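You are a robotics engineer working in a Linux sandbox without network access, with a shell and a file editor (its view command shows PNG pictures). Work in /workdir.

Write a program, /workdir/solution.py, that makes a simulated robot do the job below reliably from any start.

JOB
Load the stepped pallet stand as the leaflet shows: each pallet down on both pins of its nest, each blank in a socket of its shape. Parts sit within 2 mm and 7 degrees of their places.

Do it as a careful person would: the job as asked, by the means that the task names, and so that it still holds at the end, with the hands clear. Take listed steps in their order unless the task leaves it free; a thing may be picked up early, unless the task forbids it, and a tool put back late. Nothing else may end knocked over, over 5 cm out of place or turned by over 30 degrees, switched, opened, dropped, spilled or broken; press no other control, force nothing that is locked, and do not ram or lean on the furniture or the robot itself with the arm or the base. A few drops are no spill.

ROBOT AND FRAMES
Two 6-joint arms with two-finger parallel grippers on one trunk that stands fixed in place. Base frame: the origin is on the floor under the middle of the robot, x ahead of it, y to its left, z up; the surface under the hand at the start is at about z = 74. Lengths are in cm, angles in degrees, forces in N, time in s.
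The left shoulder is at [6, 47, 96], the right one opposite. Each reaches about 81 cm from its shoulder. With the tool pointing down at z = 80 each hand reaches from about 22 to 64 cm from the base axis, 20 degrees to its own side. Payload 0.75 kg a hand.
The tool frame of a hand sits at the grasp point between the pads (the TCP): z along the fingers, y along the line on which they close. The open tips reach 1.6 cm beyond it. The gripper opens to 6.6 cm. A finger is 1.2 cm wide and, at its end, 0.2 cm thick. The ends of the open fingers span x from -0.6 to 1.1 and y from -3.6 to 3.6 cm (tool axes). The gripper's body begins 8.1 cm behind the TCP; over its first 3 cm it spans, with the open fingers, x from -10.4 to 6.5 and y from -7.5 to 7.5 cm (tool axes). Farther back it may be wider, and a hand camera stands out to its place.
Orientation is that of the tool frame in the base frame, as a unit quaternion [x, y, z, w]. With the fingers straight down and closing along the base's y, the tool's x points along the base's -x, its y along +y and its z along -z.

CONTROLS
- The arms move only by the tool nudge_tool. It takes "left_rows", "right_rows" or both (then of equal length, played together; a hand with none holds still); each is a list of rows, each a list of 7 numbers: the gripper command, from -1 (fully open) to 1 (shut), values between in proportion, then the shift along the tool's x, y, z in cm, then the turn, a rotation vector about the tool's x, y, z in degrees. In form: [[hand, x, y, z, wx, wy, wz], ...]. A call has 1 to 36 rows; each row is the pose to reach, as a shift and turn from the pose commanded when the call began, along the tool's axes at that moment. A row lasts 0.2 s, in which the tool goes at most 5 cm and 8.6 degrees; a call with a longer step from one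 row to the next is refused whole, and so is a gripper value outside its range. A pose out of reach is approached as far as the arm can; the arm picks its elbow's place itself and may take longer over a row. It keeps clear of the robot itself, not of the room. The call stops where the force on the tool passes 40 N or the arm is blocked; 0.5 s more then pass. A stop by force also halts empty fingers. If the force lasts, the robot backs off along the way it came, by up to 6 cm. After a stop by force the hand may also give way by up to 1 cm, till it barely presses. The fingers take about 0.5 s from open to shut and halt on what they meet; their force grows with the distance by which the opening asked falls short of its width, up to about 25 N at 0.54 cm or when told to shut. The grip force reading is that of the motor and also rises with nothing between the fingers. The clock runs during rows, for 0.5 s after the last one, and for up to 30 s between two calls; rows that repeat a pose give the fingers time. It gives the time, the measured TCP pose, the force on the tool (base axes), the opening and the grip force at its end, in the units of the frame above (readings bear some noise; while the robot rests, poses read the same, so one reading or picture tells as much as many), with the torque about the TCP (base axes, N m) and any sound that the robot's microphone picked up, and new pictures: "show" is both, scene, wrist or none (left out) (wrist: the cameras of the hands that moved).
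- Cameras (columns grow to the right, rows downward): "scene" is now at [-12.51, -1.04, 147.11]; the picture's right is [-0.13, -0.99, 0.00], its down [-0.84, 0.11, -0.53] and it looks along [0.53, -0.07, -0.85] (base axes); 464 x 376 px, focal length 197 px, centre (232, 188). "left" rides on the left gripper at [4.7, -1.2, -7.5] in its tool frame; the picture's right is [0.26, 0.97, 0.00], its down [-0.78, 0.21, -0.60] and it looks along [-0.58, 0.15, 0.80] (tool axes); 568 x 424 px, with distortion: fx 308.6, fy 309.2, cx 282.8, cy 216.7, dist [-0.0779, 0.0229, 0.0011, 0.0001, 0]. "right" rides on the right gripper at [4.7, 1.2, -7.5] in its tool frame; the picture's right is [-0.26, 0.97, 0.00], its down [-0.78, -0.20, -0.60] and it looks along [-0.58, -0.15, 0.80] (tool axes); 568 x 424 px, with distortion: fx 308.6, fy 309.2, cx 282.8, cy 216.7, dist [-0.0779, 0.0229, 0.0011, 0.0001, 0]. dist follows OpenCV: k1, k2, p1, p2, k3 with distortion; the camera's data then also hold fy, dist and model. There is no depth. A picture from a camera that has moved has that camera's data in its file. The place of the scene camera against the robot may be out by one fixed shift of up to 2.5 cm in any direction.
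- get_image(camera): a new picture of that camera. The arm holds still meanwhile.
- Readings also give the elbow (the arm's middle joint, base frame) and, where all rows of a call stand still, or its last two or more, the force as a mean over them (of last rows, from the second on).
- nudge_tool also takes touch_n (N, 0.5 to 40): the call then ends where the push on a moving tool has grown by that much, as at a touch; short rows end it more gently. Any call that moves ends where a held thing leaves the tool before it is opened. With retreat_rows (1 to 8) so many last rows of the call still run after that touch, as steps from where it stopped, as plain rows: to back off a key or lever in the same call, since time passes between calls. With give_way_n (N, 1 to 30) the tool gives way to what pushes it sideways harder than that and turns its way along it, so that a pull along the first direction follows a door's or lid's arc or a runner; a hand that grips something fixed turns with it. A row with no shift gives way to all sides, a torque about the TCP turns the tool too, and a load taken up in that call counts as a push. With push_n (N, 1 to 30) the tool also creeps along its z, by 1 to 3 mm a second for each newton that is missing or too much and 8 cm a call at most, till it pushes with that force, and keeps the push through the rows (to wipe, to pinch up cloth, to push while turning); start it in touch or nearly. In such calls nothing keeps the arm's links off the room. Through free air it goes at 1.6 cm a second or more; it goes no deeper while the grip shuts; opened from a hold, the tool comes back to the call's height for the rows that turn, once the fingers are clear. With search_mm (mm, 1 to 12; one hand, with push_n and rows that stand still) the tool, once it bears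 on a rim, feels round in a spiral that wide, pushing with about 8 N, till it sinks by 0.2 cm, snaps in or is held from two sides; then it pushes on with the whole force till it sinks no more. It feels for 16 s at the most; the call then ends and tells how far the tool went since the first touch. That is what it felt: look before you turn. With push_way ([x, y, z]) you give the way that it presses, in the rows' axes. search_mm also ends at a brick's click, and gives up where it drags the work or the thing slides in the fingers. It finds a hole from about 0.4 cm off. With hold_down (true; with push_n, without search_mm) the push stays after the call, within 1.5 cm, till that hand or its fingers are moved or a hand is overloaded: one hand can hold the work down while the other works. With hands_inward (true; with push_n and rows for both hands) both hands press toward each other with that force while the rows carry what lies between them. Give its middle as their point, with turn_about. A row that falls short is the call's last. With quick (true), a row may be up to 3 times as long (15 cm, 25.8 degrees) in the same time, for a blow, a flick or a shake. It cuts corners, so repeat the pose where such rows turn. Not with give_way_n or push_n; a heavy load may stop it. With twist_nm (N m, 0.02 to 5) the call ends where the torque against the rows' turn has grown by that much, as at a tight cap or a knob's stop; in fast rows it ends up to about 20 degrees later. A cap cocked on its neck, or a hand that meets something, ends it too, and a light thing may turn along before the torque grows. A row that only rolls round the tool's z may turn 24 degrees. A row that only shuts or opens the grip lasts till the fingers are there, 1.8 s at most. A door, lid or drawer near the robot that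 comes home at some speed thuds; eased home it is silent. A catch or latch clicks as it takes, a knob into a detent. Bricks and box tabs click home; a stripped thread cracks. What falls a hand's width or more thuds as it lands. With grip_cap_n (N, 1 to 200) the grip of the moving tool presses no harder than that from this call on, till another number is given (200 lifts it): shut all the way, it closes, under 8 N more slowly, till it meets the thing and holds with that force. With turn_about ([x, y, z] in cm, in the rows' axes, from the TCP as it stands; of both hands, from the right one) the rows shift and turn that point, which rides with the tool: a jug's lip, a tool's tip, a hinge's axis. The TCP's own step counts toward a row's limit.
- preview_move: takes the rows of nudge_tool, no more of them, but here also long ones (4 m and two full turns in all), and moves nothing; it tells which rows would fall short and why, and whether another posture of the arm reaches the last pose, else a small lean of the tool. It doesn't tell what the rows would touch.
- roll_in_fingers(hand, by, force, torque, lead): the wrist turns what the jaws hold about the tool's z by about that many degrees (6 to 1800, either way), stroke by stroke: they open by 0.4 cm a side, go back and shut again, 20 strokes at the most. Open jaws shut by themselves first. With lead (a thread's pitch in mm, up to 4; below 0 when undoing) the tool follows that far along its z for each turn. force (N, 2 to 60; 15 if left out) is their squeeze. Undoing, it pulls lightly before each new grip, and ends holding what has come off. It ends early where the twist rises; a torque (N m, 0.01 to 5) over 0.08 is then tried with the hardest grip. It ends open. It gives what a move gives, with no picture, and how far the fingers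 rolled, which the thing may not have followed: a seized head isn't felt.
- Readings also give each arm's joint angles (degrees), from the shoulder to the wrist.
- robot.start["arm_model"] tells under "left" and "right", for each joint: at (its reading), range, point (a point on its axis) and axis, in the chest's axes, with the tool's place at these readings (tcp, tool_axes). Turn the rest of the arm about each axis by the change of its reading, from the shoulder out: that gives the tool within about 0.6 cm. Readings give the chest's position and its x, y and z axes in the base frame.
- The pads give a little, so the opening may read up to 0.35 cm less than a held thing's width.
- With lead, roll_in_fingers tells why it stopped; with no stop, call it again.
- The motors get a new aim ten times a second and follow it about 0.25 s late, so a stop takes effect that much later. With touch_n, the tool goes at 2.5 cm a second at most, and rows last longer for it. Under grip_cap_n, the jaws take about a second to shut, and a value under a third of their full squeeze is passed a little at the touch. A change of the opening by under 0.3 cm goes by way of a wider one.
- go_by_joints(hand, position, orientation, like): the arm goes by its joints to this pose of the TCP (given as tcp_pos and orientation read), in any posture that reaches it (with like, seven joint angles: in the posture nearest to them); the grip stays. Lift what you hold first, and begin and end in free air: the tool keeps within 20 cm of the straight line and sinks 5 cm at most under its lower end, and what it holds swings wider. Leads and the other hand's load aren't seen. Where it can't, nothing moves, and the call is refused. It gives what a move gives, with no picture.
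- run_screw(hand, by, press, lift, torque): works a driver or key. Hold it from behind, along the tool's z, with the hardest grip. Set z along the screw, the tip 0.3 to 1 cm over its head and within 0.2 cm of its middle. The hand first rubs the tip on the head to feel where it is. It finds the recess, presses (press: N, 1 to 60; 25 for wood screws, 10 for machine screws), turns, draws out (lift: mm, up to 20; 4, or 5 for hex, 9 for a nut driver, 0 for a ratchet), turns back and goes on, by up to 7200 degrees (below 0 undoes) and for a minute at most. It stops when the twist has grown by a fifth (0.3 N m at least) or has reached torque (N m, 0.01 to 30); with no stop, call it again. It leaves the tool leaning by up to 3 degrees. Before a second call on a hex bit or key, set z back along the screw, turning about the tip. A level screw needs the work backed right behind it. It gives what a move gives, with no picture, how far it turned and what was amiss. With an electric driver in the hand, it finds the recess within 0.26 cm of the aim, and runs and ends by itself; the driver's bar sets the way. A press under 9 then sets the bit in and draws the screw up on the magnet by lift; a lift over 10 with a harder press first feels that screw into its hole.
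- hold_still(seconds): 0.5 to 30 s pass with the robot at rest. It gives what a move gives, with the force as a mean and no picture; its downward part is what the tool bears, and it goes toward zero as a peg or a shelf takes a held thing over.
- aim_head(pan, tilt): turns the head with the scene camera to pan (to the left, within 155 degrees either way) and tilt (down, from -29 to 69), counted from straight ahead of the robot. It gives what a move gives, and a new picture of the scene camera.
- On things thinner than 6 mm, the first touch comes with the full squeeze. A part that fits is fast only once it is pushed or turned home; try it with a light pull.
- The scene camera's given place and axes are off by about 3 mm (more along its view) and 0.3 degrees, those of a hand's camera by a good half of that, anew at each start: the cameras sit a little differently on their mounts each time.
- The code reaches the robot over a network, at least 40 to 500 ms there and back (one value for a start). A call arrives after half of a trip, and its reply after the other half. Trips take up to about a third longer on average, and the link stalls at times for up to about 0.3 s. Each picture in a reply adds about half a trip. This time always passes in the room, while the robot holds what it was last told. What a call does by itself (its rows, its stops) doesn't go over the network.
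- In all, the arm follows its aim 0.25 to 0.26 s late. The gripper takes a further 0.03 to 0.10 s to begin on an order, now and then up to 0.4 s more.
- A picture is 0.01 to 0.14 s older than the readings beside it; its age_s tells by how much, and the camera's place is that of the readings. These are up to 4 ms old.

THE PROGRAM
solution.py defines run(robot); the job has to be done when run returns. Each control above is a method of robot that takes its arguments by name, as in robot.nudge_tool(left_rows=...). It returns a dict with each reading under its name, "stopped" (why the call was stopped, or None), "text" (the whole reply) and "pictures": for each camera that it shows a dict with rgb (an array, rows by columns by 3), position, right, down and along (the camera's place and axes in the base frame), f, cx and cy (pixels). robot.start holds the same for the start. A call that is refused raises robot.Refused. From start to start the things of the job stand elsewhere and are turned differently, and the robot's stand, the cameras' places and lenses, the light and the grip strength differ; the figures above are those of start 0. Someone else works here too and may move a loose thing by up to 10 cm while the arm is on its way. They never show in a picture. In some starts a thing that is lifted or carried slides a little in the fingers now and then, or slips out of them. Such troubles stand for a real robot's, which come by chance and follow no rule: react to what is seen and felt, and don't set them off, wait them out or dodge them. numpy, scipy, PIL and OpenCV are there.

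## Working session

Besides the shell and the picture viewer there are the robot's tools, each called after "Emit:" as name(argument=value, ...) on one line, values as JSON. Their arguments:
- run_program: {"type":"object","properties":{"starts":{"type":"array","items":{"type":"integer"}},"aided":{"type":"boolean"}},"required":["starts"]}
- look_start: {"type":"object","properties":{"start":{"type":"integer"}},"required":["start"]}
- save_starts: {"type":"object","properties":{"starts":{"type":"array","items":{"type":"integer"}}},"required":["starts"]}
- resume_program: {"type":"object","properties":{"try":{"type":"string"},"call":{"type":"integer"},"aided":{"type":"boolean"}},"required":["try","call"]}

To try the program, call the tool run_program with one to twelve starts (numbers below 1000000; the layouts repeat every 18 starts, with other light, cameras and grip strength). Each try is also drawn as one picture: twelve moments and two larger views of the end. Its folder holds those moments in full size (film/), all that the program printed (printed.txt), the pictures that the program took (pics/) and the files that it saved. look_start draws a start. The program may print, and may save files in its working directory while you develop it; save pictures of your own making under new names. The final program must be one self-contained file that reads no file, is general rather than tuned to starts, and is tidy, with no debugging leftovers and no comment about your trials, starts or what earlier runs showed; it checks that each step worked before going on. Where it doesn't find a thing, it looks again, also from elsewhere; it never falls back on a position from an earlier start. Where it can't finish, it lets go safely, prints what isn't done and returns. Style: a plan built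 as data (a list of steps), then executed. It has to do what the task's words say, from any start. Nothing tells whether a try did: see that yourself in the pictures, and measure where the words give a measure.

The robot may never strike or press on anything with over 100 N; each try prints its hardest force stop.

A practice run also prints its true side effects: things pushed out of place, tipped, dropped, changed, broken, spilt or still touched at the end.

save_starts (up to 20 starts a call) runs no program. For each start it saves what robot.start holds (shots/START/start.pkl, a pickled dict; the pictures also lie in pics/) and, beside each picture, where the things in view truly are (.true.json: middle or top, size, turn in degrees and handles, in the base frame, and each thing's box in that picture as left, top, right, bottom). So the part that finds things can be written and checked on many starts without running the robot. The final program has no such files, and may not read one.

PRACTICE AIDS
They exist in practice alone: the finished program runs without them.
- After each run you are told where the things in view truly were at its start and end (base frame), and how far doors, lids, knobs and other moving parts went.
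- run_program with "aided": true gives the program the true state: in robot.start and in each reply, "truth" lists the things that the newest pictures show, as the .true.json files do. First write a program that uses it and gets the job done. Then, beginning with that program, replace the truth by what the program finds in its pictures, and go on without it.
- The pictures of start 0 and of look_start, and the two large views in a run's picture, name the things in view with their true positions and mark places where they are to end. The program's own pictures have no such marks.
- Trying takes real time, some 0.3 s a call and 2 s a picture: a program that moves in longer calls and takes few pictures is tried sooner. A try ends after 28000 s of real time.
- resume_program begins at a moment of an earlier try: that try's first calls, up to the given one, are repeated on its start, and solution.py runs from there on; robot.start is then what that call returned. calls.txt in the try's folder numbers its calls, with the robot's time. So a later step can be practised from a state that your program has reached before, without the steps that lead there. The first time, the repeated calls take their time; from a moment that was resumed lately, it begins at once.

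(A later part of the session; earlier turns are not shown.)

View /workdir/pics/a.png

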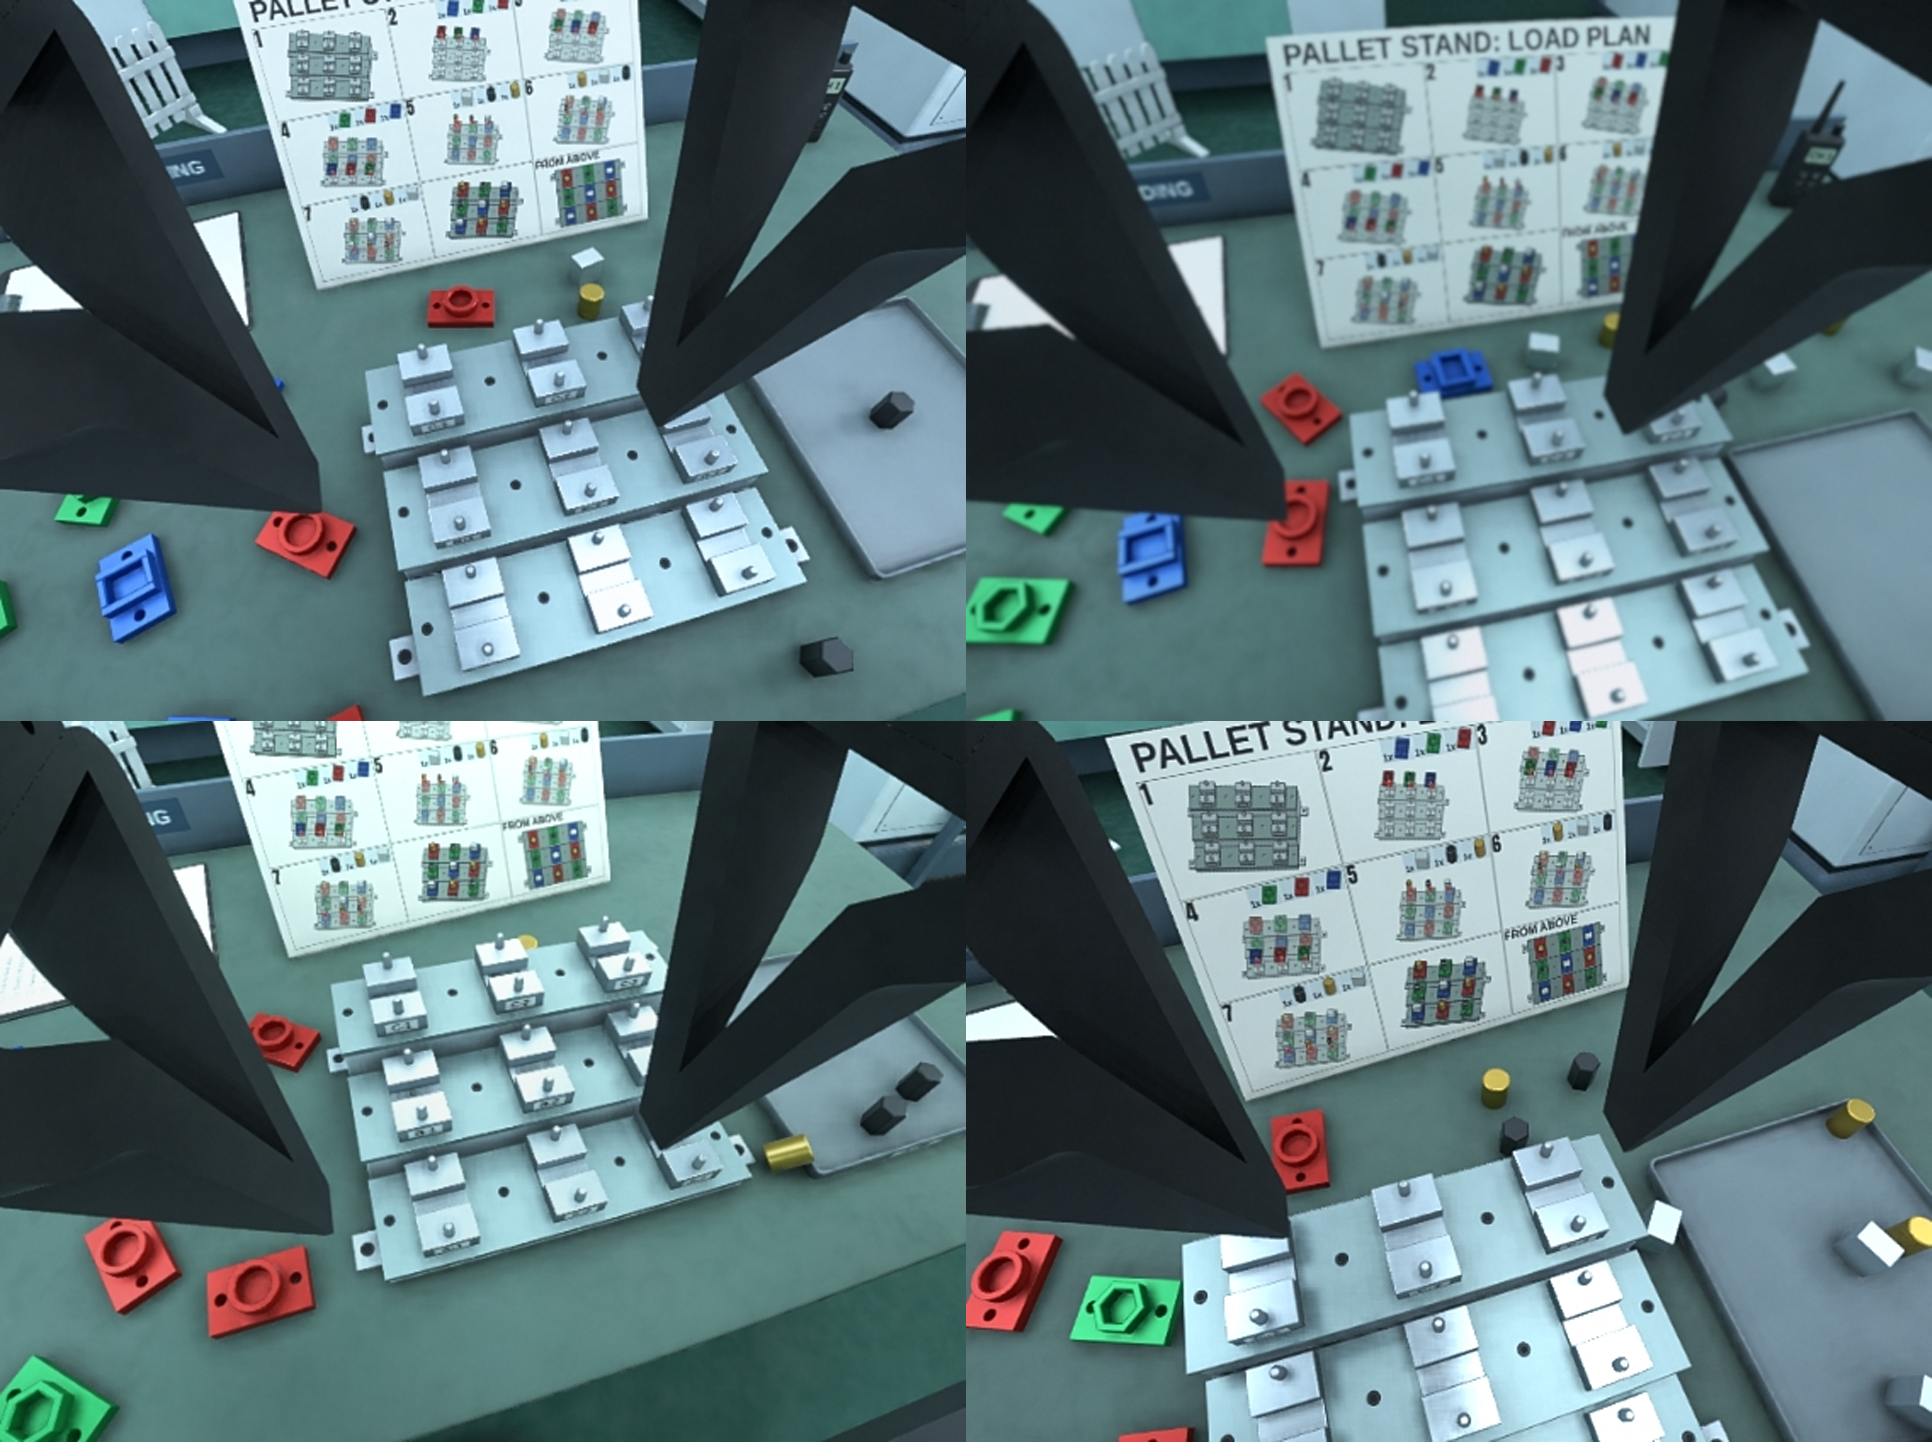

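```bash
cd /workdir; mkdir -p dev; cat > solution.py <<'E'
import numpy as np, pickle, time, os
from scipy.spatial.transform import Rotation as Rot
DOWN=np.diag([-1.,1,-1])
def down(yaw=0,pitch=0,roll=0):
    return Rot.from_euler('z',yaw,degrees=True).as_matrix()@Rot.from_euler('y',-pitch,degrees=True).as_matrix()@Rot.from_euler('x',roll,degrees=True).as_matrix()@DOWN
LOG=[]
class Arm:
    def __init__(s,robot,side):
        s.r=robot;s.side=side;s.last=robot.start
        s.p=np.array(robot.start[side+'_tcp_pos']);s.R=Rot.from_quat(robot.start[side+'_orientation']).as_matrix();s.g=-1
    def go(s,p,R,show='none',step=3,**k):
        d=s.R.T@(np.array(p)-s.p);w=Rot.from_matrix(s.R.T@R).as_rotvec(degrees=True)
        n=int(max(1,np.ceil(np.linalg.norm(d)/step),np.ceil(np.linalg.norm(w)/7)))
        rows=[[s.g,*(d*i/n),*(w*i/n)] for i in range(1,n+1)]
        rows+=[rows[-1]]*2
        rows=[[float(v) for v in r] for r in rows]
        t=time.time()
        o=s.r.nudge_tool(**{s.side+'_rows':rows},show=show,**k)
        s.p=np.array(p,float);s.R=R;s.last=o
        m=np.array(o[s.side+'_tcp_pos']);Rm=Rot.from_quat(o[s.side+'_orientation']).as_matrix()
        print(len(LOG),s.side,s.p,'err',(m-s.p).round(2),Rot.from_matrix(Rm@R.T).as_rotvec(degrees=True).round(1),o[s.side+'_wrist_force'],o['stopped'],'t',o['time'],'%.1f'%(time.time()-t))
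        LOG.append(dict(side=s.side,p=s.p,R=R,g=s.g,o=o))
        return o
def run(robot):
    print(os.getcwd(),os.cpu_count(),[a for a in dir(robot) if not a.startswith('_')])
    a=Arm(robot,'right');l=Arm(robot,'left')
    l.go([30,35,105],down())
    print(robot.preview_move(right_rows=[[-1,0,0,0,0,0,0],[-1,-60,0,0,0,0,0]]))
    o=a.go([58,-38,103],down(0,25),'wrist');print(o['text'],o.keys())
    a.go([64,-47,92],down(0,20),'wrist')
    a.go([55,-35,100],down(0,-20),'wrist')
    for p,R in [([42,-33,98],down(0,-30)),([42,-33,98],down(0,-10)),([35,-33,95],down()),([30,-28,92],down(0,10)),([42,-25,95],down(-60)),([42,-42,95],down(60)),([42,-48,92],down(90,10)),([46,-33,93],down(0,0)),([44,-22,93],down(-90,0)),
        ([44,-10,90],down(0,0)),([43,2.3,84],down(18,-30)),([43,2.3,81],down(18,0)),([43,2.3,81],down(90,0)),([30.7,10.7,84],down(18,-30)),([30.7,10.7,81],down(0,0)),([30.7,10.7,81],down(90,0)),
        ([26.7,-13.5,84],down(18,-30)),([26.7,-13.5,81],down(12,0)),([26.7,-13.5,82],down(-60,0)),([26.7,-13.5,95],down(0,0)),([41,-66.5,95],down(0,0)),([41,-66.5,83],down(0,0)),([39.8,-86,83],down(-30,0)),([30,-84.6,83],down(-30,0))]:
        a.go(p,R,'wrist')
    for g in (-0.4,0.3,1):
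        a.g=g;a.go([41,-66.5,86],down(0,0),'wrist');print(a.last['right_gripper_width'])
    pickle.dump(LOG,open('log.pkl','wb'))
E
```

```text
(no output)
```

Emit:
run_program(starts=[0], aided=true)

```text
start 0: the program ran to its end; ended at 93 s after 32 calls; force stops 1, the hardest at 40 N; side effects: none; picture: runs/003_start0/film.png
truly, at the start (base frame, cm): blue pallet middle [28.8, -2.8, 75.2], turned -103.0 degrees; small aluminium block middle [68.4, -58.8, 75.7], turned 47.0 degrees; red pallet middle [26.7, -13.5, 75.2], turned -78.0 degrees; round brass blank middle [60.7, -56.0, 75.7], turned 29.0 degrees; green pallet middle [30.7, 10.7, 75.2], turned -89.0 degrees; hexagon steel blank middle [57.4, -74.6, 75.7], turned 29.0 degrees; green pallet middle [42.5, 16.5, 75.2], turned -153.0 degrees; hexagon steel blank middle [41.2, -66.5, 76.1], turned -78.0 degrees; blue pallet middle [43.0, 2.3, 75.2], turned -72.0 degrees; small aluminium block middle [39.8, -86.0, 75.7], turned 153.0 degrees; red pallet middle [44.0, -12.0, 75.2], turned 144.0 degrees; round brass blank middle [61.6, -43.8, 75.7], turned 109.0 degrees; red pallet middle [65.3, -30.2, 75.2], turned -15.0 degrees; round brass blank middle [30.1, -84.6, 75.7], turned 149.0 degrees; green pallet middle [53.2, 7.2, 75.2], turned -107.0 degrees; hexagon steel blank middle [25.0, -48.6, 75.7], turned 175.0 degrees
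truly, at the end (base frame, cm): blue pallet middle [28.8, -2.8, 75.2], turned -103.0 degrees; small aluminium block middle [56.4, -51.5, 75.7], turned 68.0 degrees; red pallet middle [26.7, -13.5, 75.2], turned -78.0 degrees; round brass blank middle [60.7, -53.1, 75.7], turned -37.0 degrees; green pallet middle [30.7, 10.7, 75.2], turned -89.0 degrees; hexagon steel blank middle [57.4, -74.6, 75.7], turned 29.0 degrees; green pallet middle [42.5, 16.5, 75.2], turned -153.0 degrees; hexagon steel blank middle [41.2, -66.5, 76.1], turned -78.0 degrees; blue pallet middle [43.0, 2.3, 75.2], turned -72.0 degrees; small aluminium block middle [39.8, -86.0, 75.7], turned 153.0 degrees; red pallet middle [44.0, -12.0, 75.2], turned 144.0 degrees; round brass blank middle [61.6, -43.8, 75.7], turned 109.0 degrees; red pallet middle [65.3, -30.2, 75.2], turned -15.0 degrees; green pallet middle [53.2, 7.2, 75.2], turned -107.0 degrees; hexagon steel blank middle [25.0, -48.6, 75.7], turned 175.0 degrees; blue pallet middle [60.1, -6.2, 75.2], turned 153.0 degrees
] None t 24.1 4.2
9 right [ 42. -42.  95.] err [ 1.51 -1.02 -2.58] [ 0.3 -3.5 -0.1] [12.2, 1.5, -0.7] None t 29.2 5.8
10 right [ 42. -48.  92.] err [ 1.55 -1.   -2.09] [ 0.3 -4.5 -0.1] [-6.5, 0.8, 1.3] None t 31.7 4.5
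11 right [ 46. -33.  93.] err [ 1.32 -1.37 -1.66] [ 0.3 -4.5  0. ] [-11.0, -3.8, -1.3] None t 35.7 4.9
12 right [ 44. -22.  93.] err [ 1.28 -1.43 -1.82] [ 0.1 -4.3  0.1] [-10.0, -6.1, -0.8] None t 39.8 6.3
13 right [ 44. -10.  90.] err [ 1.68 -1.44 -1.81] [-0.1 -4.6 -0.2] [-13.6, -11.5, -1.1] None t 43.9 6.6
14 right [43.   2.3 84. ] err [ 2.8  -8.11  2.01] [  3.4 -22.  -10. ] [-0.3, -0.2, 2.8] None t 45.7 4.0
15 right [43.   2.3 81. ] err [ 3.38 -8.54  0.2 ] [  1.3 -20.2  -9.5] [9.9, 12.5, -4.5] None t 48.2 5.0
16 right [43.   2.3 81. ] err [ 3.5  -8.43  0.4 ] [  1.9 -20.6 -10. ] [5.7, 7.9, -4.2] None t 51.9 5.8
17 right [30.7 10.7 84. ] err [ 7.71 -8.91 -1.68] [  5.6 -27.3   8.7] [2.0, 2.6, 2.2] None t 55.1 6.3
18 right [30.7 10.7 81. ] err [ 8.48 -9.46 -3.43] [  3.8 -25.6   9.1] [-0.1, 1.3, -6.7] None t 57.7 4.8
19 right [30.7 10.7 81. ] err [ 8.75 -9.03 -2.9 ] [  4.7 -26.2   9. ] [6.4, 12.3, -5.9] None t 61.8 6.2
20 right [ 26.7 -13.5  84. ] err [11.34 -3.18 -4.38] [ 11.8 -30.7  21.8] [-3.2, -3.1, 1.8] stopped in row 13 (right hand): the force on the tool passed its limit at 40 N (the readings are from after the stop); the commanded pose is now the measured one t 65.4 5.2
21 right [ 26.7 -13.5  81. ] err [13.01 -1.22 -2.71] [ 12.5 -32.4  23.9] [-1.0, 2.8, 6.6] None t 68.0 5.0
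22 right [ 26.7 -13.5  82. ] err [13.74 -1.63 -2.2 ] [ 12.2 -34.   24.8] [8.2, 5.2, 7.7] None t 71.7 7.5
23 right [ 26.7 -13.5  95. ] err [ 6.68 -6.33 -6.5 ] [ 11.8 -30.9  21.7] [7.0, 6.6, -4.9] None t 74.9 6.7
24 right [ 41.  -66.5  95. ] err [24.74  2.92 -4.  ] [ 12.7 -30.5  21.5] [-19.9, 8.9, -1.4] None t 80.2 10.2
25 right [ 41.  -66.5  83. ] err [30.07  6.7  -2.1 ] [ 12.9 -30.1  21.6] [-23.3, 6.9, 3.0] None t 82.4 5.1
26 right [ 39.8 -86.   83. ] err [32.   24.88 -1.99] [  4.8 -34.   48.6] [-13.0, 5.5, 2.6] None t 83.9 3.4
27 right [ 30.  -84.6  83. ] err [37.75 20.38 -4.58] [  5.9 -36.8  47.8] [12.5, -0.2, 17.2] None t 86.1 5.3
28 right [ 41.  -66.5  86. ] err [16.45 15.34 -5.14] [  3.3 -34.1  44.9] [29.8, -11.1, -12.5] None t 89.2 7.7
4.3
29 right [ 41.  -66.5  86. ] err [15.82 16.18 -5.4 ] [  3.7 -33.5  47.1] [14.5, -7.8, -7.7] None t 91.1 3.5
2.18
30 right [ 41.  -66.5  86. ] err [15.67 17.14 -5.52] [  4.3 -33.3  47.8] [8.5, -4.6, -7.4] None t 93.0 5.1
0.01
```

```bash
cd /workdir; ls runs/*
```

```text
runs/002_start9:
pics

runs/003_start0:
calls.txt
film
film.png
log.pkl
pics
printed.txt
solution.py
```

```bash
cd /workdir; head -50 runs/003_start0/printed.txt | cut -c1-1500; head -5 runs/003_start0/calls.txt | cut -c1-300; python3 -c "
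import pickle
L=pickle.load(open('runs/003_start0/log.pkl','rb'))
for i,l in enumerate(L):
    t=l['o']['text'].split('\n')
    print(i,[x[:500] for x in t if not x.startswith(('left_','right_','time','chest','head'))])
"
```

```text
/workdir/runs/003_start0 2 ['Refused', 'start']
0 left [ 30.  35. 105.] err [ 0.03 -0.25 -0.18] [-0.3  0.1 -0.2] [8.5, -5.2, 1.9] None t 3.3 4.2
{'stopped': None, 'text': 'right hand would fall short: row 2 (row 2: joint 5 at its end (1 is at the shoulder); short by 41.6 cm and 0.0 degrees; no clear posture reaches the last pose from here)', 'right hand would fall short': 'row 2 (row 2: joint 5 at its end (1 is at the shoulder); short by 41.6 cm and 0.0 degrees; no clear posture reaches the last pose from here)', 'truth': [{'name': 'blue pallet', 'centre': [28.8, -2.8, 75.2], 'size': [4.6, 7.2, 2.4], 'yaw': -103.0, 'tilt': 0, 'foot_top_z': [74.0, 76.4]}, {'name': 'small aluminium block', 'centre': [68.4, -58.8, 75.7], 'size': [3.0, 2.2, 3.4], 'yaw': 47.0, 'tilt': 0, 'foot_top_z': [74.0, 77.4]}, {'name': 'red pallet', 'centre': [26.7, -13.5, 75.2], 'size': [4.6, 7.2, 2.4], 'yaw': -78.0, 'tilt': 0, 'foot_top_z': [74.0, 76.4]}, {'name': 'round brass blank', 'centre': [60.7, -56.0, 75.7], 'size': [2.5, 2.5, 3.4], 'yaw': 29.0, 'tilt': 0, 'foot_top_z': [74.0, 77.4]}, {'name': 'green pallet', 'centre': [30.7, 10.7, 75.2], 'size': [4.6, 7.2, 2.4], 'yaw': -89.0, 'tilt': 0, 'foot_top_z': [74.0, 76.4]}, {'name': 'hexagon steel blank', 'centre': [57.4, -74.6, 75.7], 'size': [2.2, 2.5, 3.4], 'yaw': 29.0, 'tilt': 0, 'foot_top_z': [74.0, 77.4]}, {'name': 'green pallet', 'centre': [42.5, 16.5, 75.2], 'size': [4.6, 7.2, 2.4], 'yaw': -153.0, 'tilt': 0, 'foot_top_z': [74.0, 76.4]}, {'name': 'hexagon steel blank', 'centre': [41.2, -66.5, 76.1], 'size': [2.2, 2.5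, 3.4], 'yaw': -78.0, 'tilt': 0, 'foot_top_z': [74.4, 77.8]}, {'name': 'blue 
1 right [ 58. -38. 103.] err [-0.31  0.   -0.25] [ 0.1  0.9 -0.1] [-12.8, -2.6, -2.7] None t 7.0 6.3
time: 7.0
left_tcp_pos: [29.99, 34.79, 104.81]
left_orientation: [0.002, 1.0, -0.003, -0.002]
left_wrist_force: [7.5, -5.0, 1.3]
left_mean force: [6.95, -4.62, 1.59]
left_moment: [0.01, -0.25, 0.02]
left_gripper_width: 6.61
left_finger_force: 0.0
left_joint angles: [26.7, -16.9, 0.0, 110.1, 0.4, 86.9, 26.4]
left_elbow: [3.23, 48.09, 126.18]
right_tcp_pos: [57.69, -38.0, 102.75]
right_orientation: [0.001, 0.978, 0.001, 0.209]
right_wrist_force: [-12.8, -2.6, -2.7]
right_mean force: [-12.44, -2.48, -3.32]
right_moment: [-0.16, 0.29, -0.04]
right_gripper_width: 6.59
right_finger_force: 0.0
right_joint angles: [11.6, 17.1, 0.0, 76.5, -5.1, 62.8, 12.9]
right_elbow: [20.19, -43.92, 122.74]
right joints allow a turn about the tool's z of: [160.0, -180.0]
chest position: [0.0, 0.0, 96.02]
chest axes: [[1.0, 0.0, 0.0], [0.0, 1.0, 0.0], [0.0, 0.0, 1.0]]
head pan, tilt: [-7.2, 57.7] dict_keys(['stopped', 'text', 'time', 'left_tcp_pos', 'left_orientation', 'left_wrist_force', 'left_mean force', 'left_moment', 'left_gripper_width', 'left_finger_force', 'left_joint angles', 'left_elbow', 'right_tcp_pos', 'right_orientation', 'right_wrist_force', 'right_mean force', 'right_moment', 'right_gripper_width', 'right_finger_force', 'right_joint angles', 'right_elbow', "right joints allow a turn about the tool's z of", 'chest position', 'chest axes', 'head pan, tilt', 'truth', 'pictures'])
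2 right [ 64. -47.  92.] err [-0.55  0.22 -0.26] [ 0.5  0.7 -0.1] [-15.5, 0.7, -1.0] None t 9.7 4.6
3 right [ 55. -35. 100.] err [ 0.88 -1.27 -1.88] [ 0.  -3.1  0.2] [6.0, 0.5, -1.1] None t 12.1 4.0
4 right [ 42. -33.  98.] err [ 0.71 -1.38 -3.09] [-0.3 -2.6  0.1] [2.2, 0.9, -5.2] None t 14.7 5.3
5 right [ 42. -33.  98.] err [ 1.23 -1.15 -2.61] [ 0.3 -3.5 -0. ] [15.1, 4.9, 0.1] None t 16.7 4.3
6 right [ 35. -33.  95.] err [ 1.47 -1.31 -2.89] [ 0.  -4.  -0.2] [10.3, 5.3, -0.2] None t 18.8 3.7
7 right [ 30. -28.  92.] err [ 1.56 -1.22 -3.18] [-0.2 -4.4 -0. ] [8.3, 5.3, -2.2] None t 20.9 4.1
8 right [ 42. -25.  95.] err [ 1.07 -1.21 -1.9 ] [-0.1 -4.6  0.2] [-10.9, -4.4, -2.0] None t 24.1 4.2
9 right [ 42. -42.  95.] err [ 1.51 -1.02 -2.58] [ 0.3 -3.5 -0.1] [12.2, 1.5, -0.7] None t 29.2 5.8
10 right [ 42. -48.  92.] err [ 1.55 -1.   -2.09] [ 0.3 -4.5 -0.1] [-6.5, 0.8, 1.3] None t 31.7 4.5
11 right [ 46. -33.  93.] err [ 1.32 -1.37 -1.66] [ 0.3 -4.5  0. ] [-11.0, -3.8, -1.3] None t 35.7 4.9
12 right [ 44. -22.  93.] err [ 1.28 -1.43 -1.82] [ 0.1 -4.3  0.1] [-10.0, -6.1, -0.8] None t 39.8 6.3
13 right [ 44. -10.  90.] err [ 1.68 -1.44 -1.81] [-0.1 -4.6 -0.2] [-13.6, -11.5, -1.1] None t 43.9 6.6
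14 right [43.   2.3 84. ] err [ 2.8  -8.11  2.01] [  3.4 -22.  -10. ] [-0.3, -0.2, 2.8] None t 45.7 4.0
15 right [43.   2.3 81. ] err [ 3.38 -8.54  0.2 ] [  1.3 -20.2  -9.5] [9.9, 12.5, -4.5] None t 48.2 5.0
16 right [43.   2.3 81. ] err [ 3.5  -8.43  0.4 ] [  1.9 -20.6 -10. ] [5.7, 7.9, -4.2] None t 51.9 5.8
17 right [30.7 10.7 84. ] err [ 7.71 -8.91 -1.68] [  5.6 -27.3   8.7] [2.0, 2.6, 2.2] None t 55.1 6.3
18 right [30.7 10.7 81. ] err [ 8.48 -9.46 -3.43] [  3.8 -25.6   9.1] [-0.1, 1.3, -6.7] None t 57.7 4.8
19 right [30.7 10.7 81. ] err [ 8.75 -9.03 -2.9 ] [  4.7 -26.2   9. ] [6.4, 12.3, -5.9] None t 61.8 6.2
20 right [ 26.7 -13.5  84. ] err [11.34 -3.18 -4.38] [ 11.8 -30.7  21.8] [-3.2, -3.1, 1.8] stopped in row 13 (right hand): the force on the tool passed its limit at 40 N (the readings are from after the stop); the commanded pose is now the measured one t 65.4 5.2
21 right [ 26.7 -13.5  81. ] err [13.01 -1.22 -2.71] [ 12.5 -32.4  23.9] [-1.0, 2.8, 6.6] None t 68.0 5.0
22 right [ 26.7 -13.5  82. ] err [13.74 -1.63 -2.2 ] [ 12.2 -34.   24.8] [8.2, 5.2, 7.7] None t 71.7 7.5
23 right [ 26.7 -13.5  95. ] err [ 6.68 -6.33 -6.5 ] [ 11.8 -30.9  21.7] [7.0, 6.6, -4.9] None t 74.9 6.7
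24 right [ 41.  -66.5  95. ] err [24.74  2.92 -4.  ] [ 12.7 -30.5  21.5] [-19.9, 8.9, -1.4] None t 80.2 10.2
1 3.3 s nudge_tool
2 3.8 s preview_move
3 7.0 s nudge_tool
4 9.7 s nudge_tool
5 12.1 s nudge_tool
0 ["left joints allow a turn about the tool's z of: [200.0, -140.0]"]
1 ["right joints allow a turn about the tool's z of: [160.0, -180.0]"]
2 ["right joints allow a turn about the tool's z of: [170.0, -170.0]"]
3 ['right hand out of reach, approached as far as the arm can: row 6 (row 6: joint 5 at its end (1 is at the shoulder); short by 1.9 cm and 5.0 degrees)', "right joints allow a turn about the tool's z of: [160.0, -180.0]"]
4 ["right joints allow a turn about the tool's z of: [160.0, -190.0]"]
5 ["right joints allow a turn about the tool's z of: [150.0, -190.0]"]
6 ["right joints allow a turn about the tool's z of: [150.0, -200.0]"]
7 ["right joints allow a turn about the tool's z of: [120.0, -220.0]"]
8 ["right joints allow a turn about the tool's z of: [80.0, -260.0]"]
9 ["right joints allow a turn about the tool's z of: [230.0, -120.0]"]
10 ["right joints allow a turn about the tool's z of: [280.0, -60.0]"]
11 ["right joints allow a turn about the tool's z of: [150.0, -190.0]"]
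12 ["right joints allow a turn about the tool's z of: [50.0, -290.0]"]
13 ["right joints allow a turn about the tool's z of: [130.0, -220.0]"]
14 ['right hand out of reach, approached as far as the arm can: row 3 (row 3: joint 2 at its end (1 is at the shoulder); short by 2.3 cm and 6.0 degrees)', "right joints allow a turn about the tool's z of: [130.0, -210.0]"]
15 ["right joints allow a turn about the tool's z of: [120.0, -220.0]"]
16 ["right joints allow a turn about the tool's z of: [190.0, -150.0]"]
17 ['right hand out of reach, approached as far as the arm can: row 10 (row 10: joint 2 at its end (1 is at the shoulder); short by 1.3 cm and 6.0 degrees)', "right joints allow a turn about the tool's z of: [140.0, -200.0]"]
18 ["right joints allow a turn about the tool's z of: [100.0, -240.0]"]
19 ["right joints allow a turn about the tool's z of: [190.0, -150.0]"]
20 ["right joints allow a turn about the tool's z of: [160.0, -180.0]", 'stops so far: 1, the hardest at 40 N', 'stopped in row 13 (right hand): the force on the tool passed its limit at 40 N (the readings are from after the stop); the commanded pose is now the measured one']
21 ["right joints allow a turn about the tool's z of: [70.0, -280.0]", 'stops so far: 1, the hardest at 40 N']
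22 ["right joints allow a turn about the tool's z of: [10.0, -350.0]", 'stops so far: 1, the hardest at 40 N']
23 ["right joints allow a turn about the tool's z of: [120.0, -230.0]", 'stops so far: 1, the hardest at 40 N']
24 ["right joints allow a turn about the tool's z of: [230.0, -120.0]", 'stops so far: 1, the hardest at 40 N']
25 ["right joints allow a turn about the tool's z of: [220.0, -120.0]", 'stops so far: 1, the hardest at 40 N']
26 ['right hand out of reach, approached as far as the arm can: row 1 (row 1: joint 2 at its end (1 is at the shoulder); short by 1.5 cm and 2.0 degrees)', "right joints allow a turn about the tool's z of: [220.0, -120.0]", 'stops so far: 1, the hardest at 40 N']
27 ["right joints allow a turn about the tool's z of: [240.0, -110.0]", 'stops so far: 1, the hardest at 40 N']
28 ["right joints allow a turn about the tool's z of: [270.0, -70.0]", 'stops so far: 1, the hardest at 40 N']
29 ["right joints allow a turn about the tool's z of: [270.0, -70.0]", 'stops so far: 1, the hardest at 40 N']
30 ["right joints allow a turn about the tool's z of: [270.0, -70.0]", 'stops so far: 1, the hardest at 40 N']
```

```bash
cd /workdir; cat > dev/mont.py <<'E'
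import cv2,numpy as np
def mont(ims,path,cols=2,sc=1.7,labels=None,flip=True):
    out=[]
    for k,im in enumerate(ims):
        im=im[:,:,::-1]
        if flip: im=im[::-1,::-1]
        im=cv2.resize(np.ascontiguousarray(im),None,fx=sc,fy=sc,interpolation=cv2.INTER_CUBIC if sc>=1 else cv2.INTER_AREA)
        if labels is not None: cv2.putText(im,str(labels[k]),(5,20),0,0.6,(0,255,255),2)
        out.append(im)
    H=max(o.shape[0] for o in out);W=max(o.shape[1] for o in out)
    out=[cv2.copyMakeBorder(o,0,H-o.shape[0],0,W-o.shape[1],cv2.BORDER_CONSTANT) for o in out]
    while len(out)%cols: out.append(out[0]*0)
    cv2.imwrite(path,np.vstack([np.hstack(out[j:j+cols]) for j in range(0,len(out),cols)]))
E
python3 -c "
import pickle,sys
sys.path.insert(0,'dev')
from mont import *
L=pickle.load(open('runs/003_start0/log.pkl','rb'))
for n,ks in (('a',[1,2,4,7]),('b',[8,10,11,12])):
  mont([L[k]['o']['pictures']['right']['rgb'] for k in ks],f'pics/{n}.png',labels=ks,sc=1.6)
print(set(t['name'] for l in L for t in l['o']['truth']))
"
```

```text
{'hexagon steel blank', 'round brass blank', 'red pallet', 'blue pallet', 'green pallet', 'small aluminium block'}
```

View /workdir/pics/a.png

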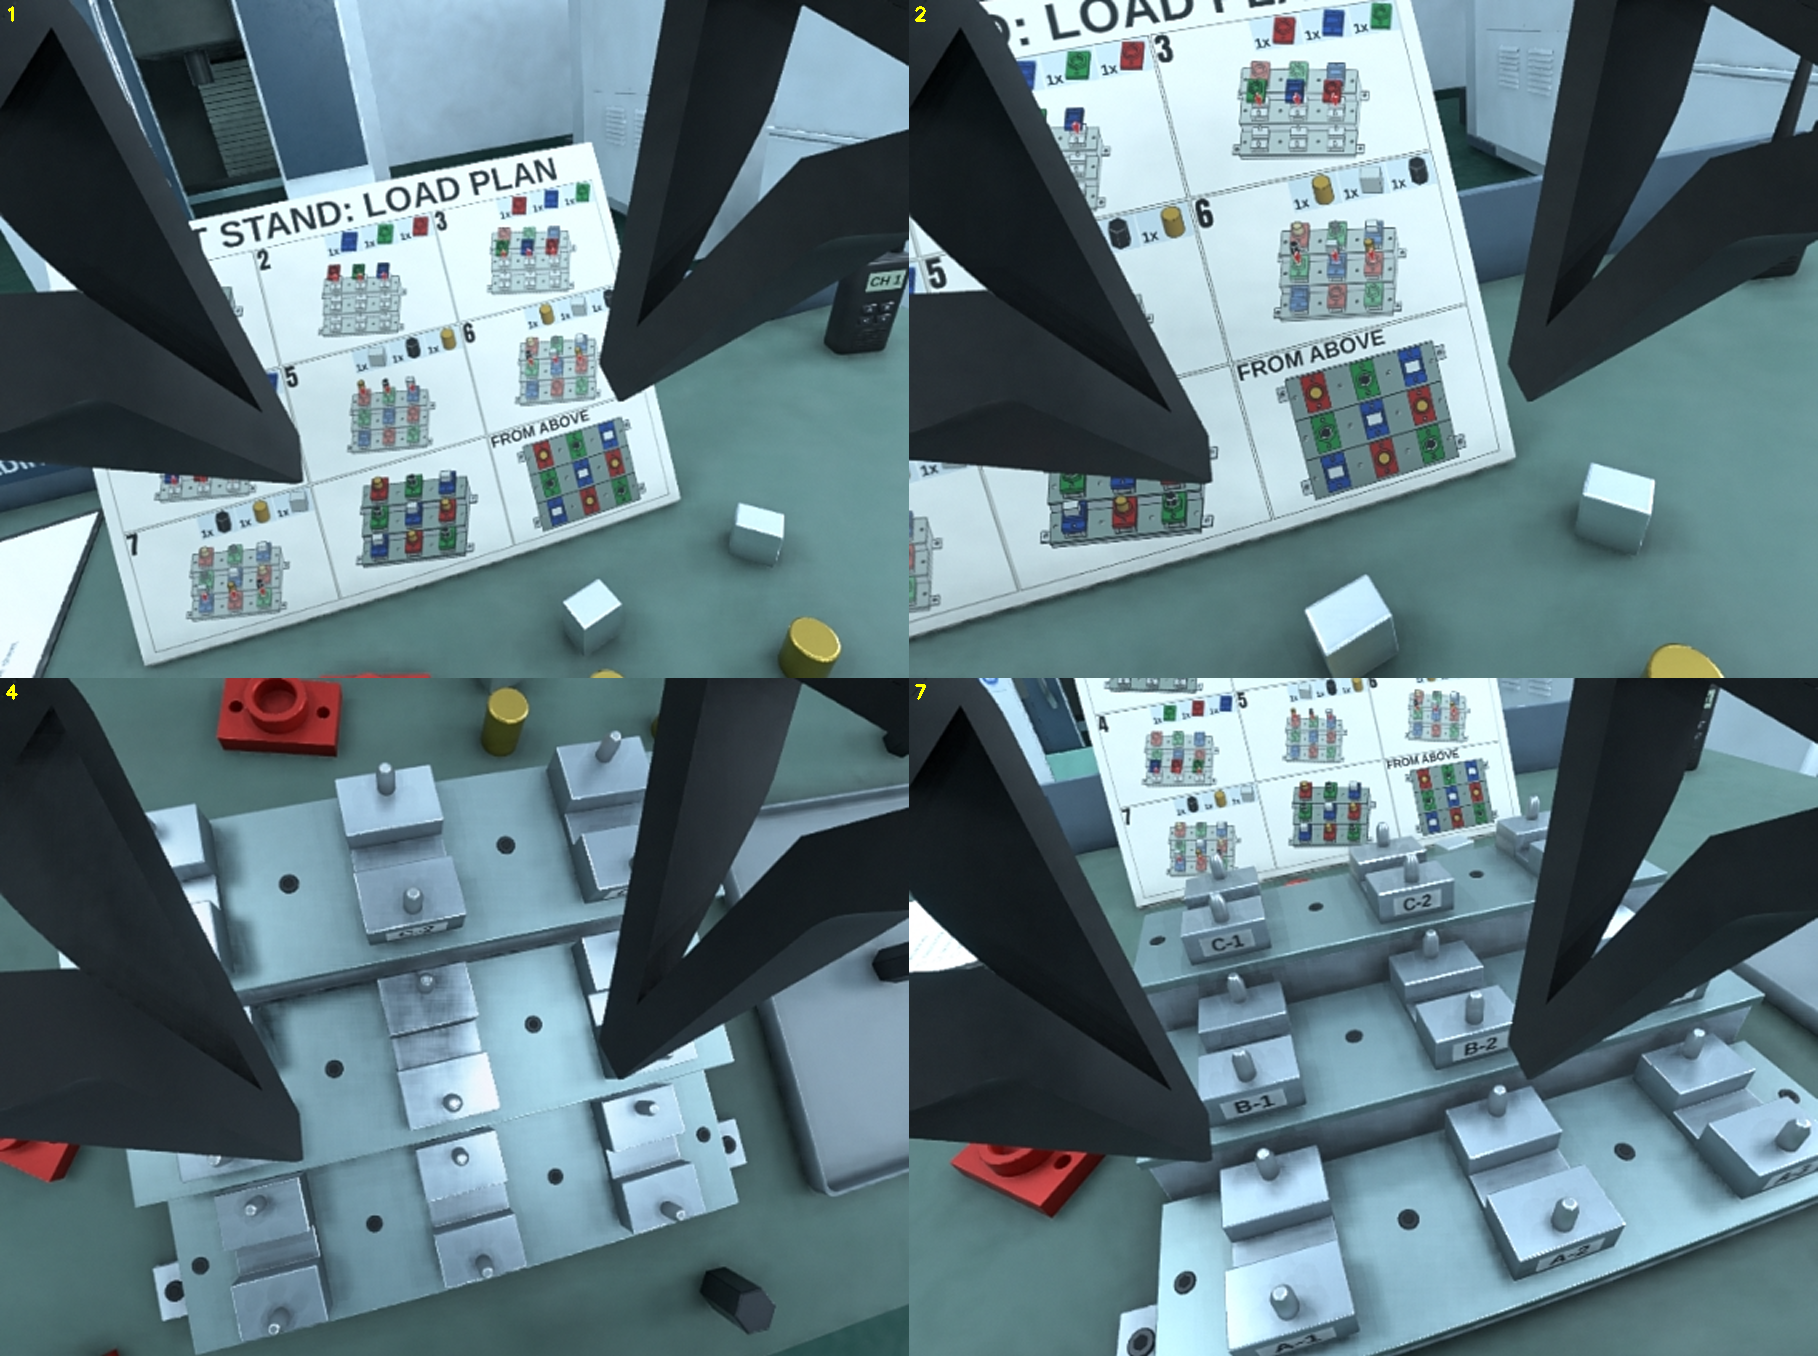

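View /workdir/pics/b.png

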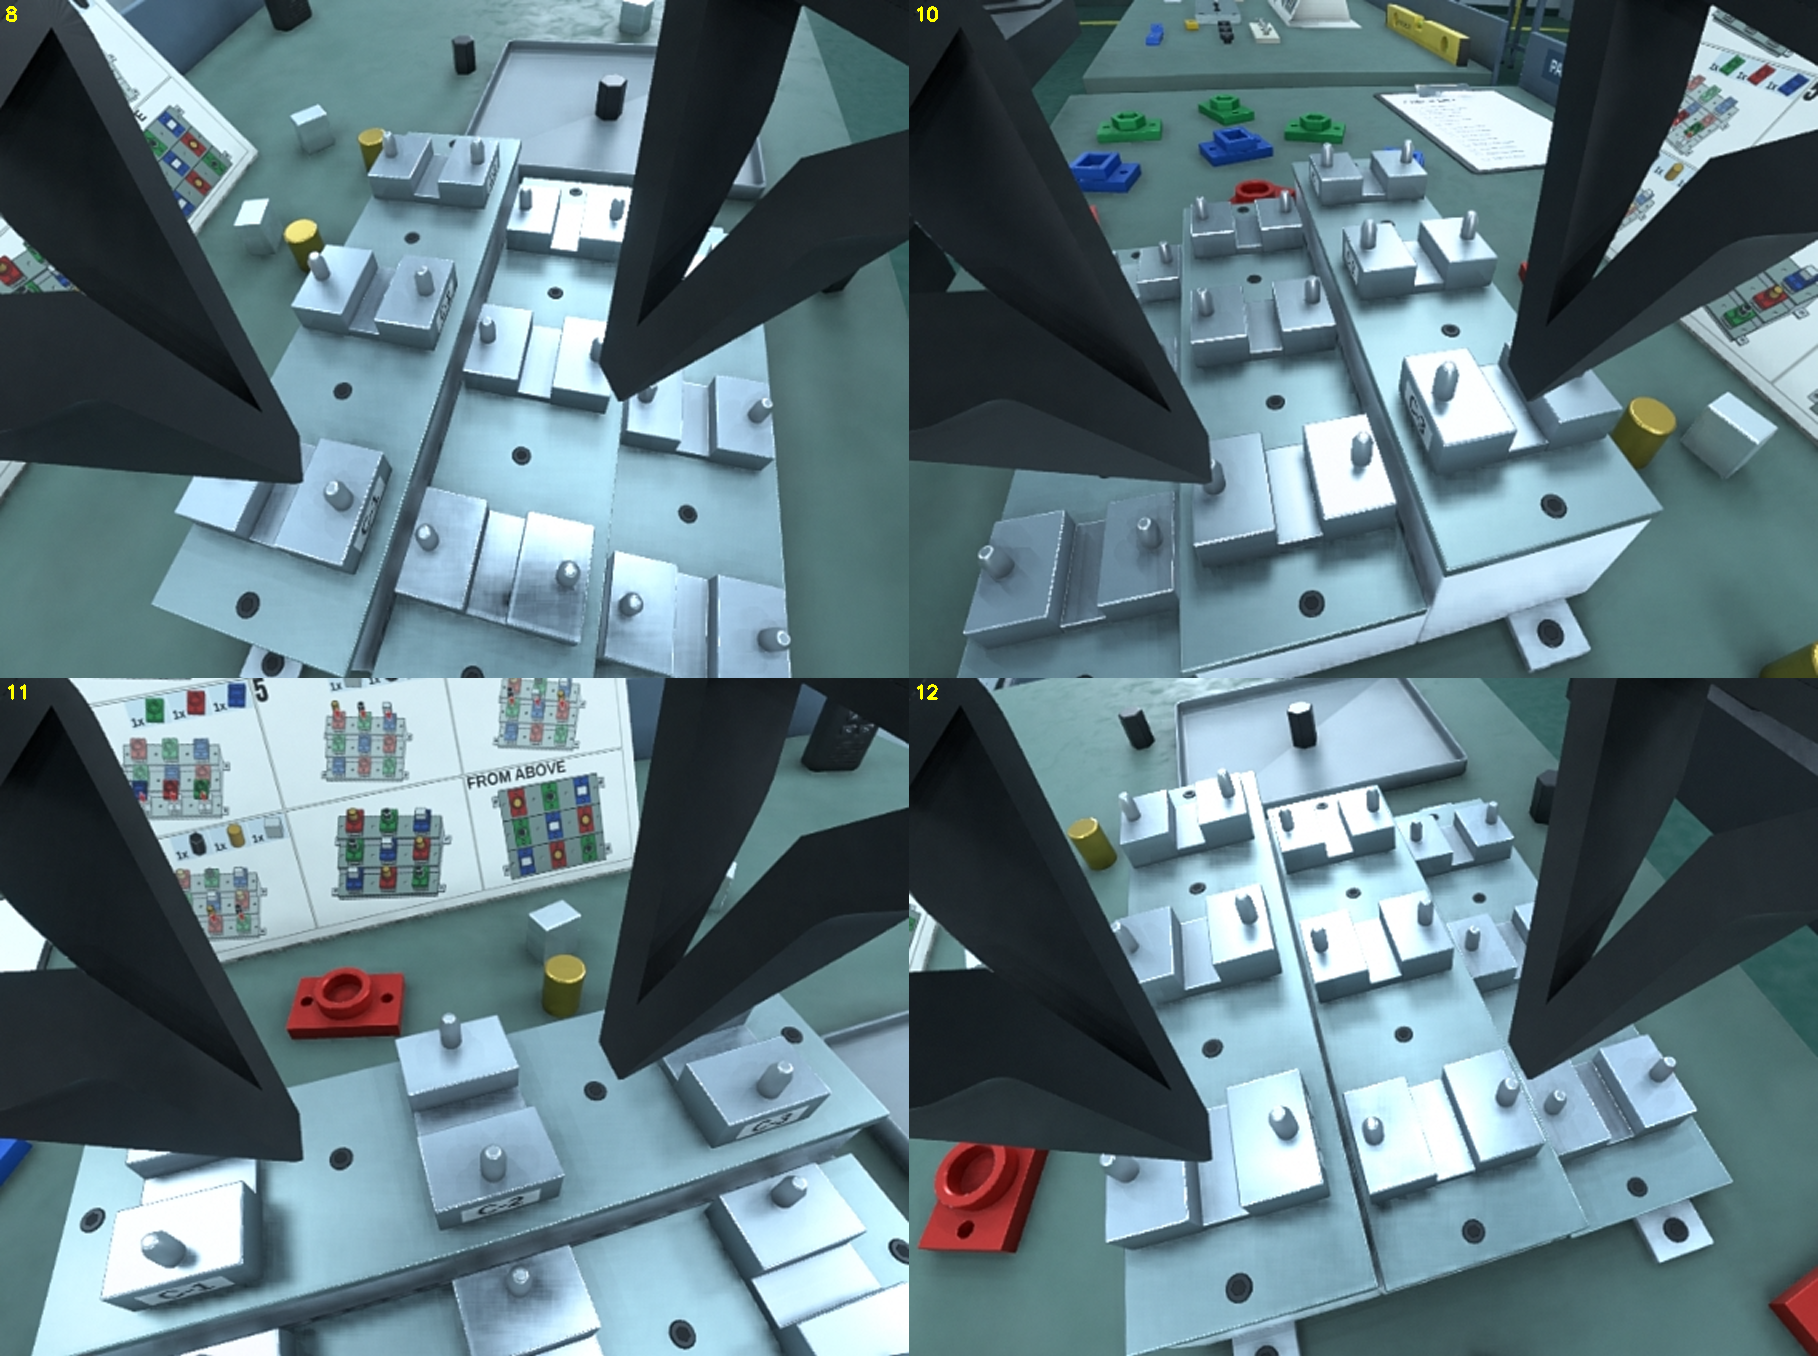

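```bash
cd /workdir; python3 -c "
import pickle,sys
sys.path.insert(0,'dev')
from mont import *
L=pickle.load(open('runs/003_start0/log.pkl','rb'))
for n,ks in (('a',[15,16,17,18,19,22,28,29,30]),):
  mont([L[k]['o']['pictures']['right']['rgb'] for k in ks],f'pics/{n}.png',labels=ks,sc=1.1,cols=3)
"
```

```text
(no output)
```

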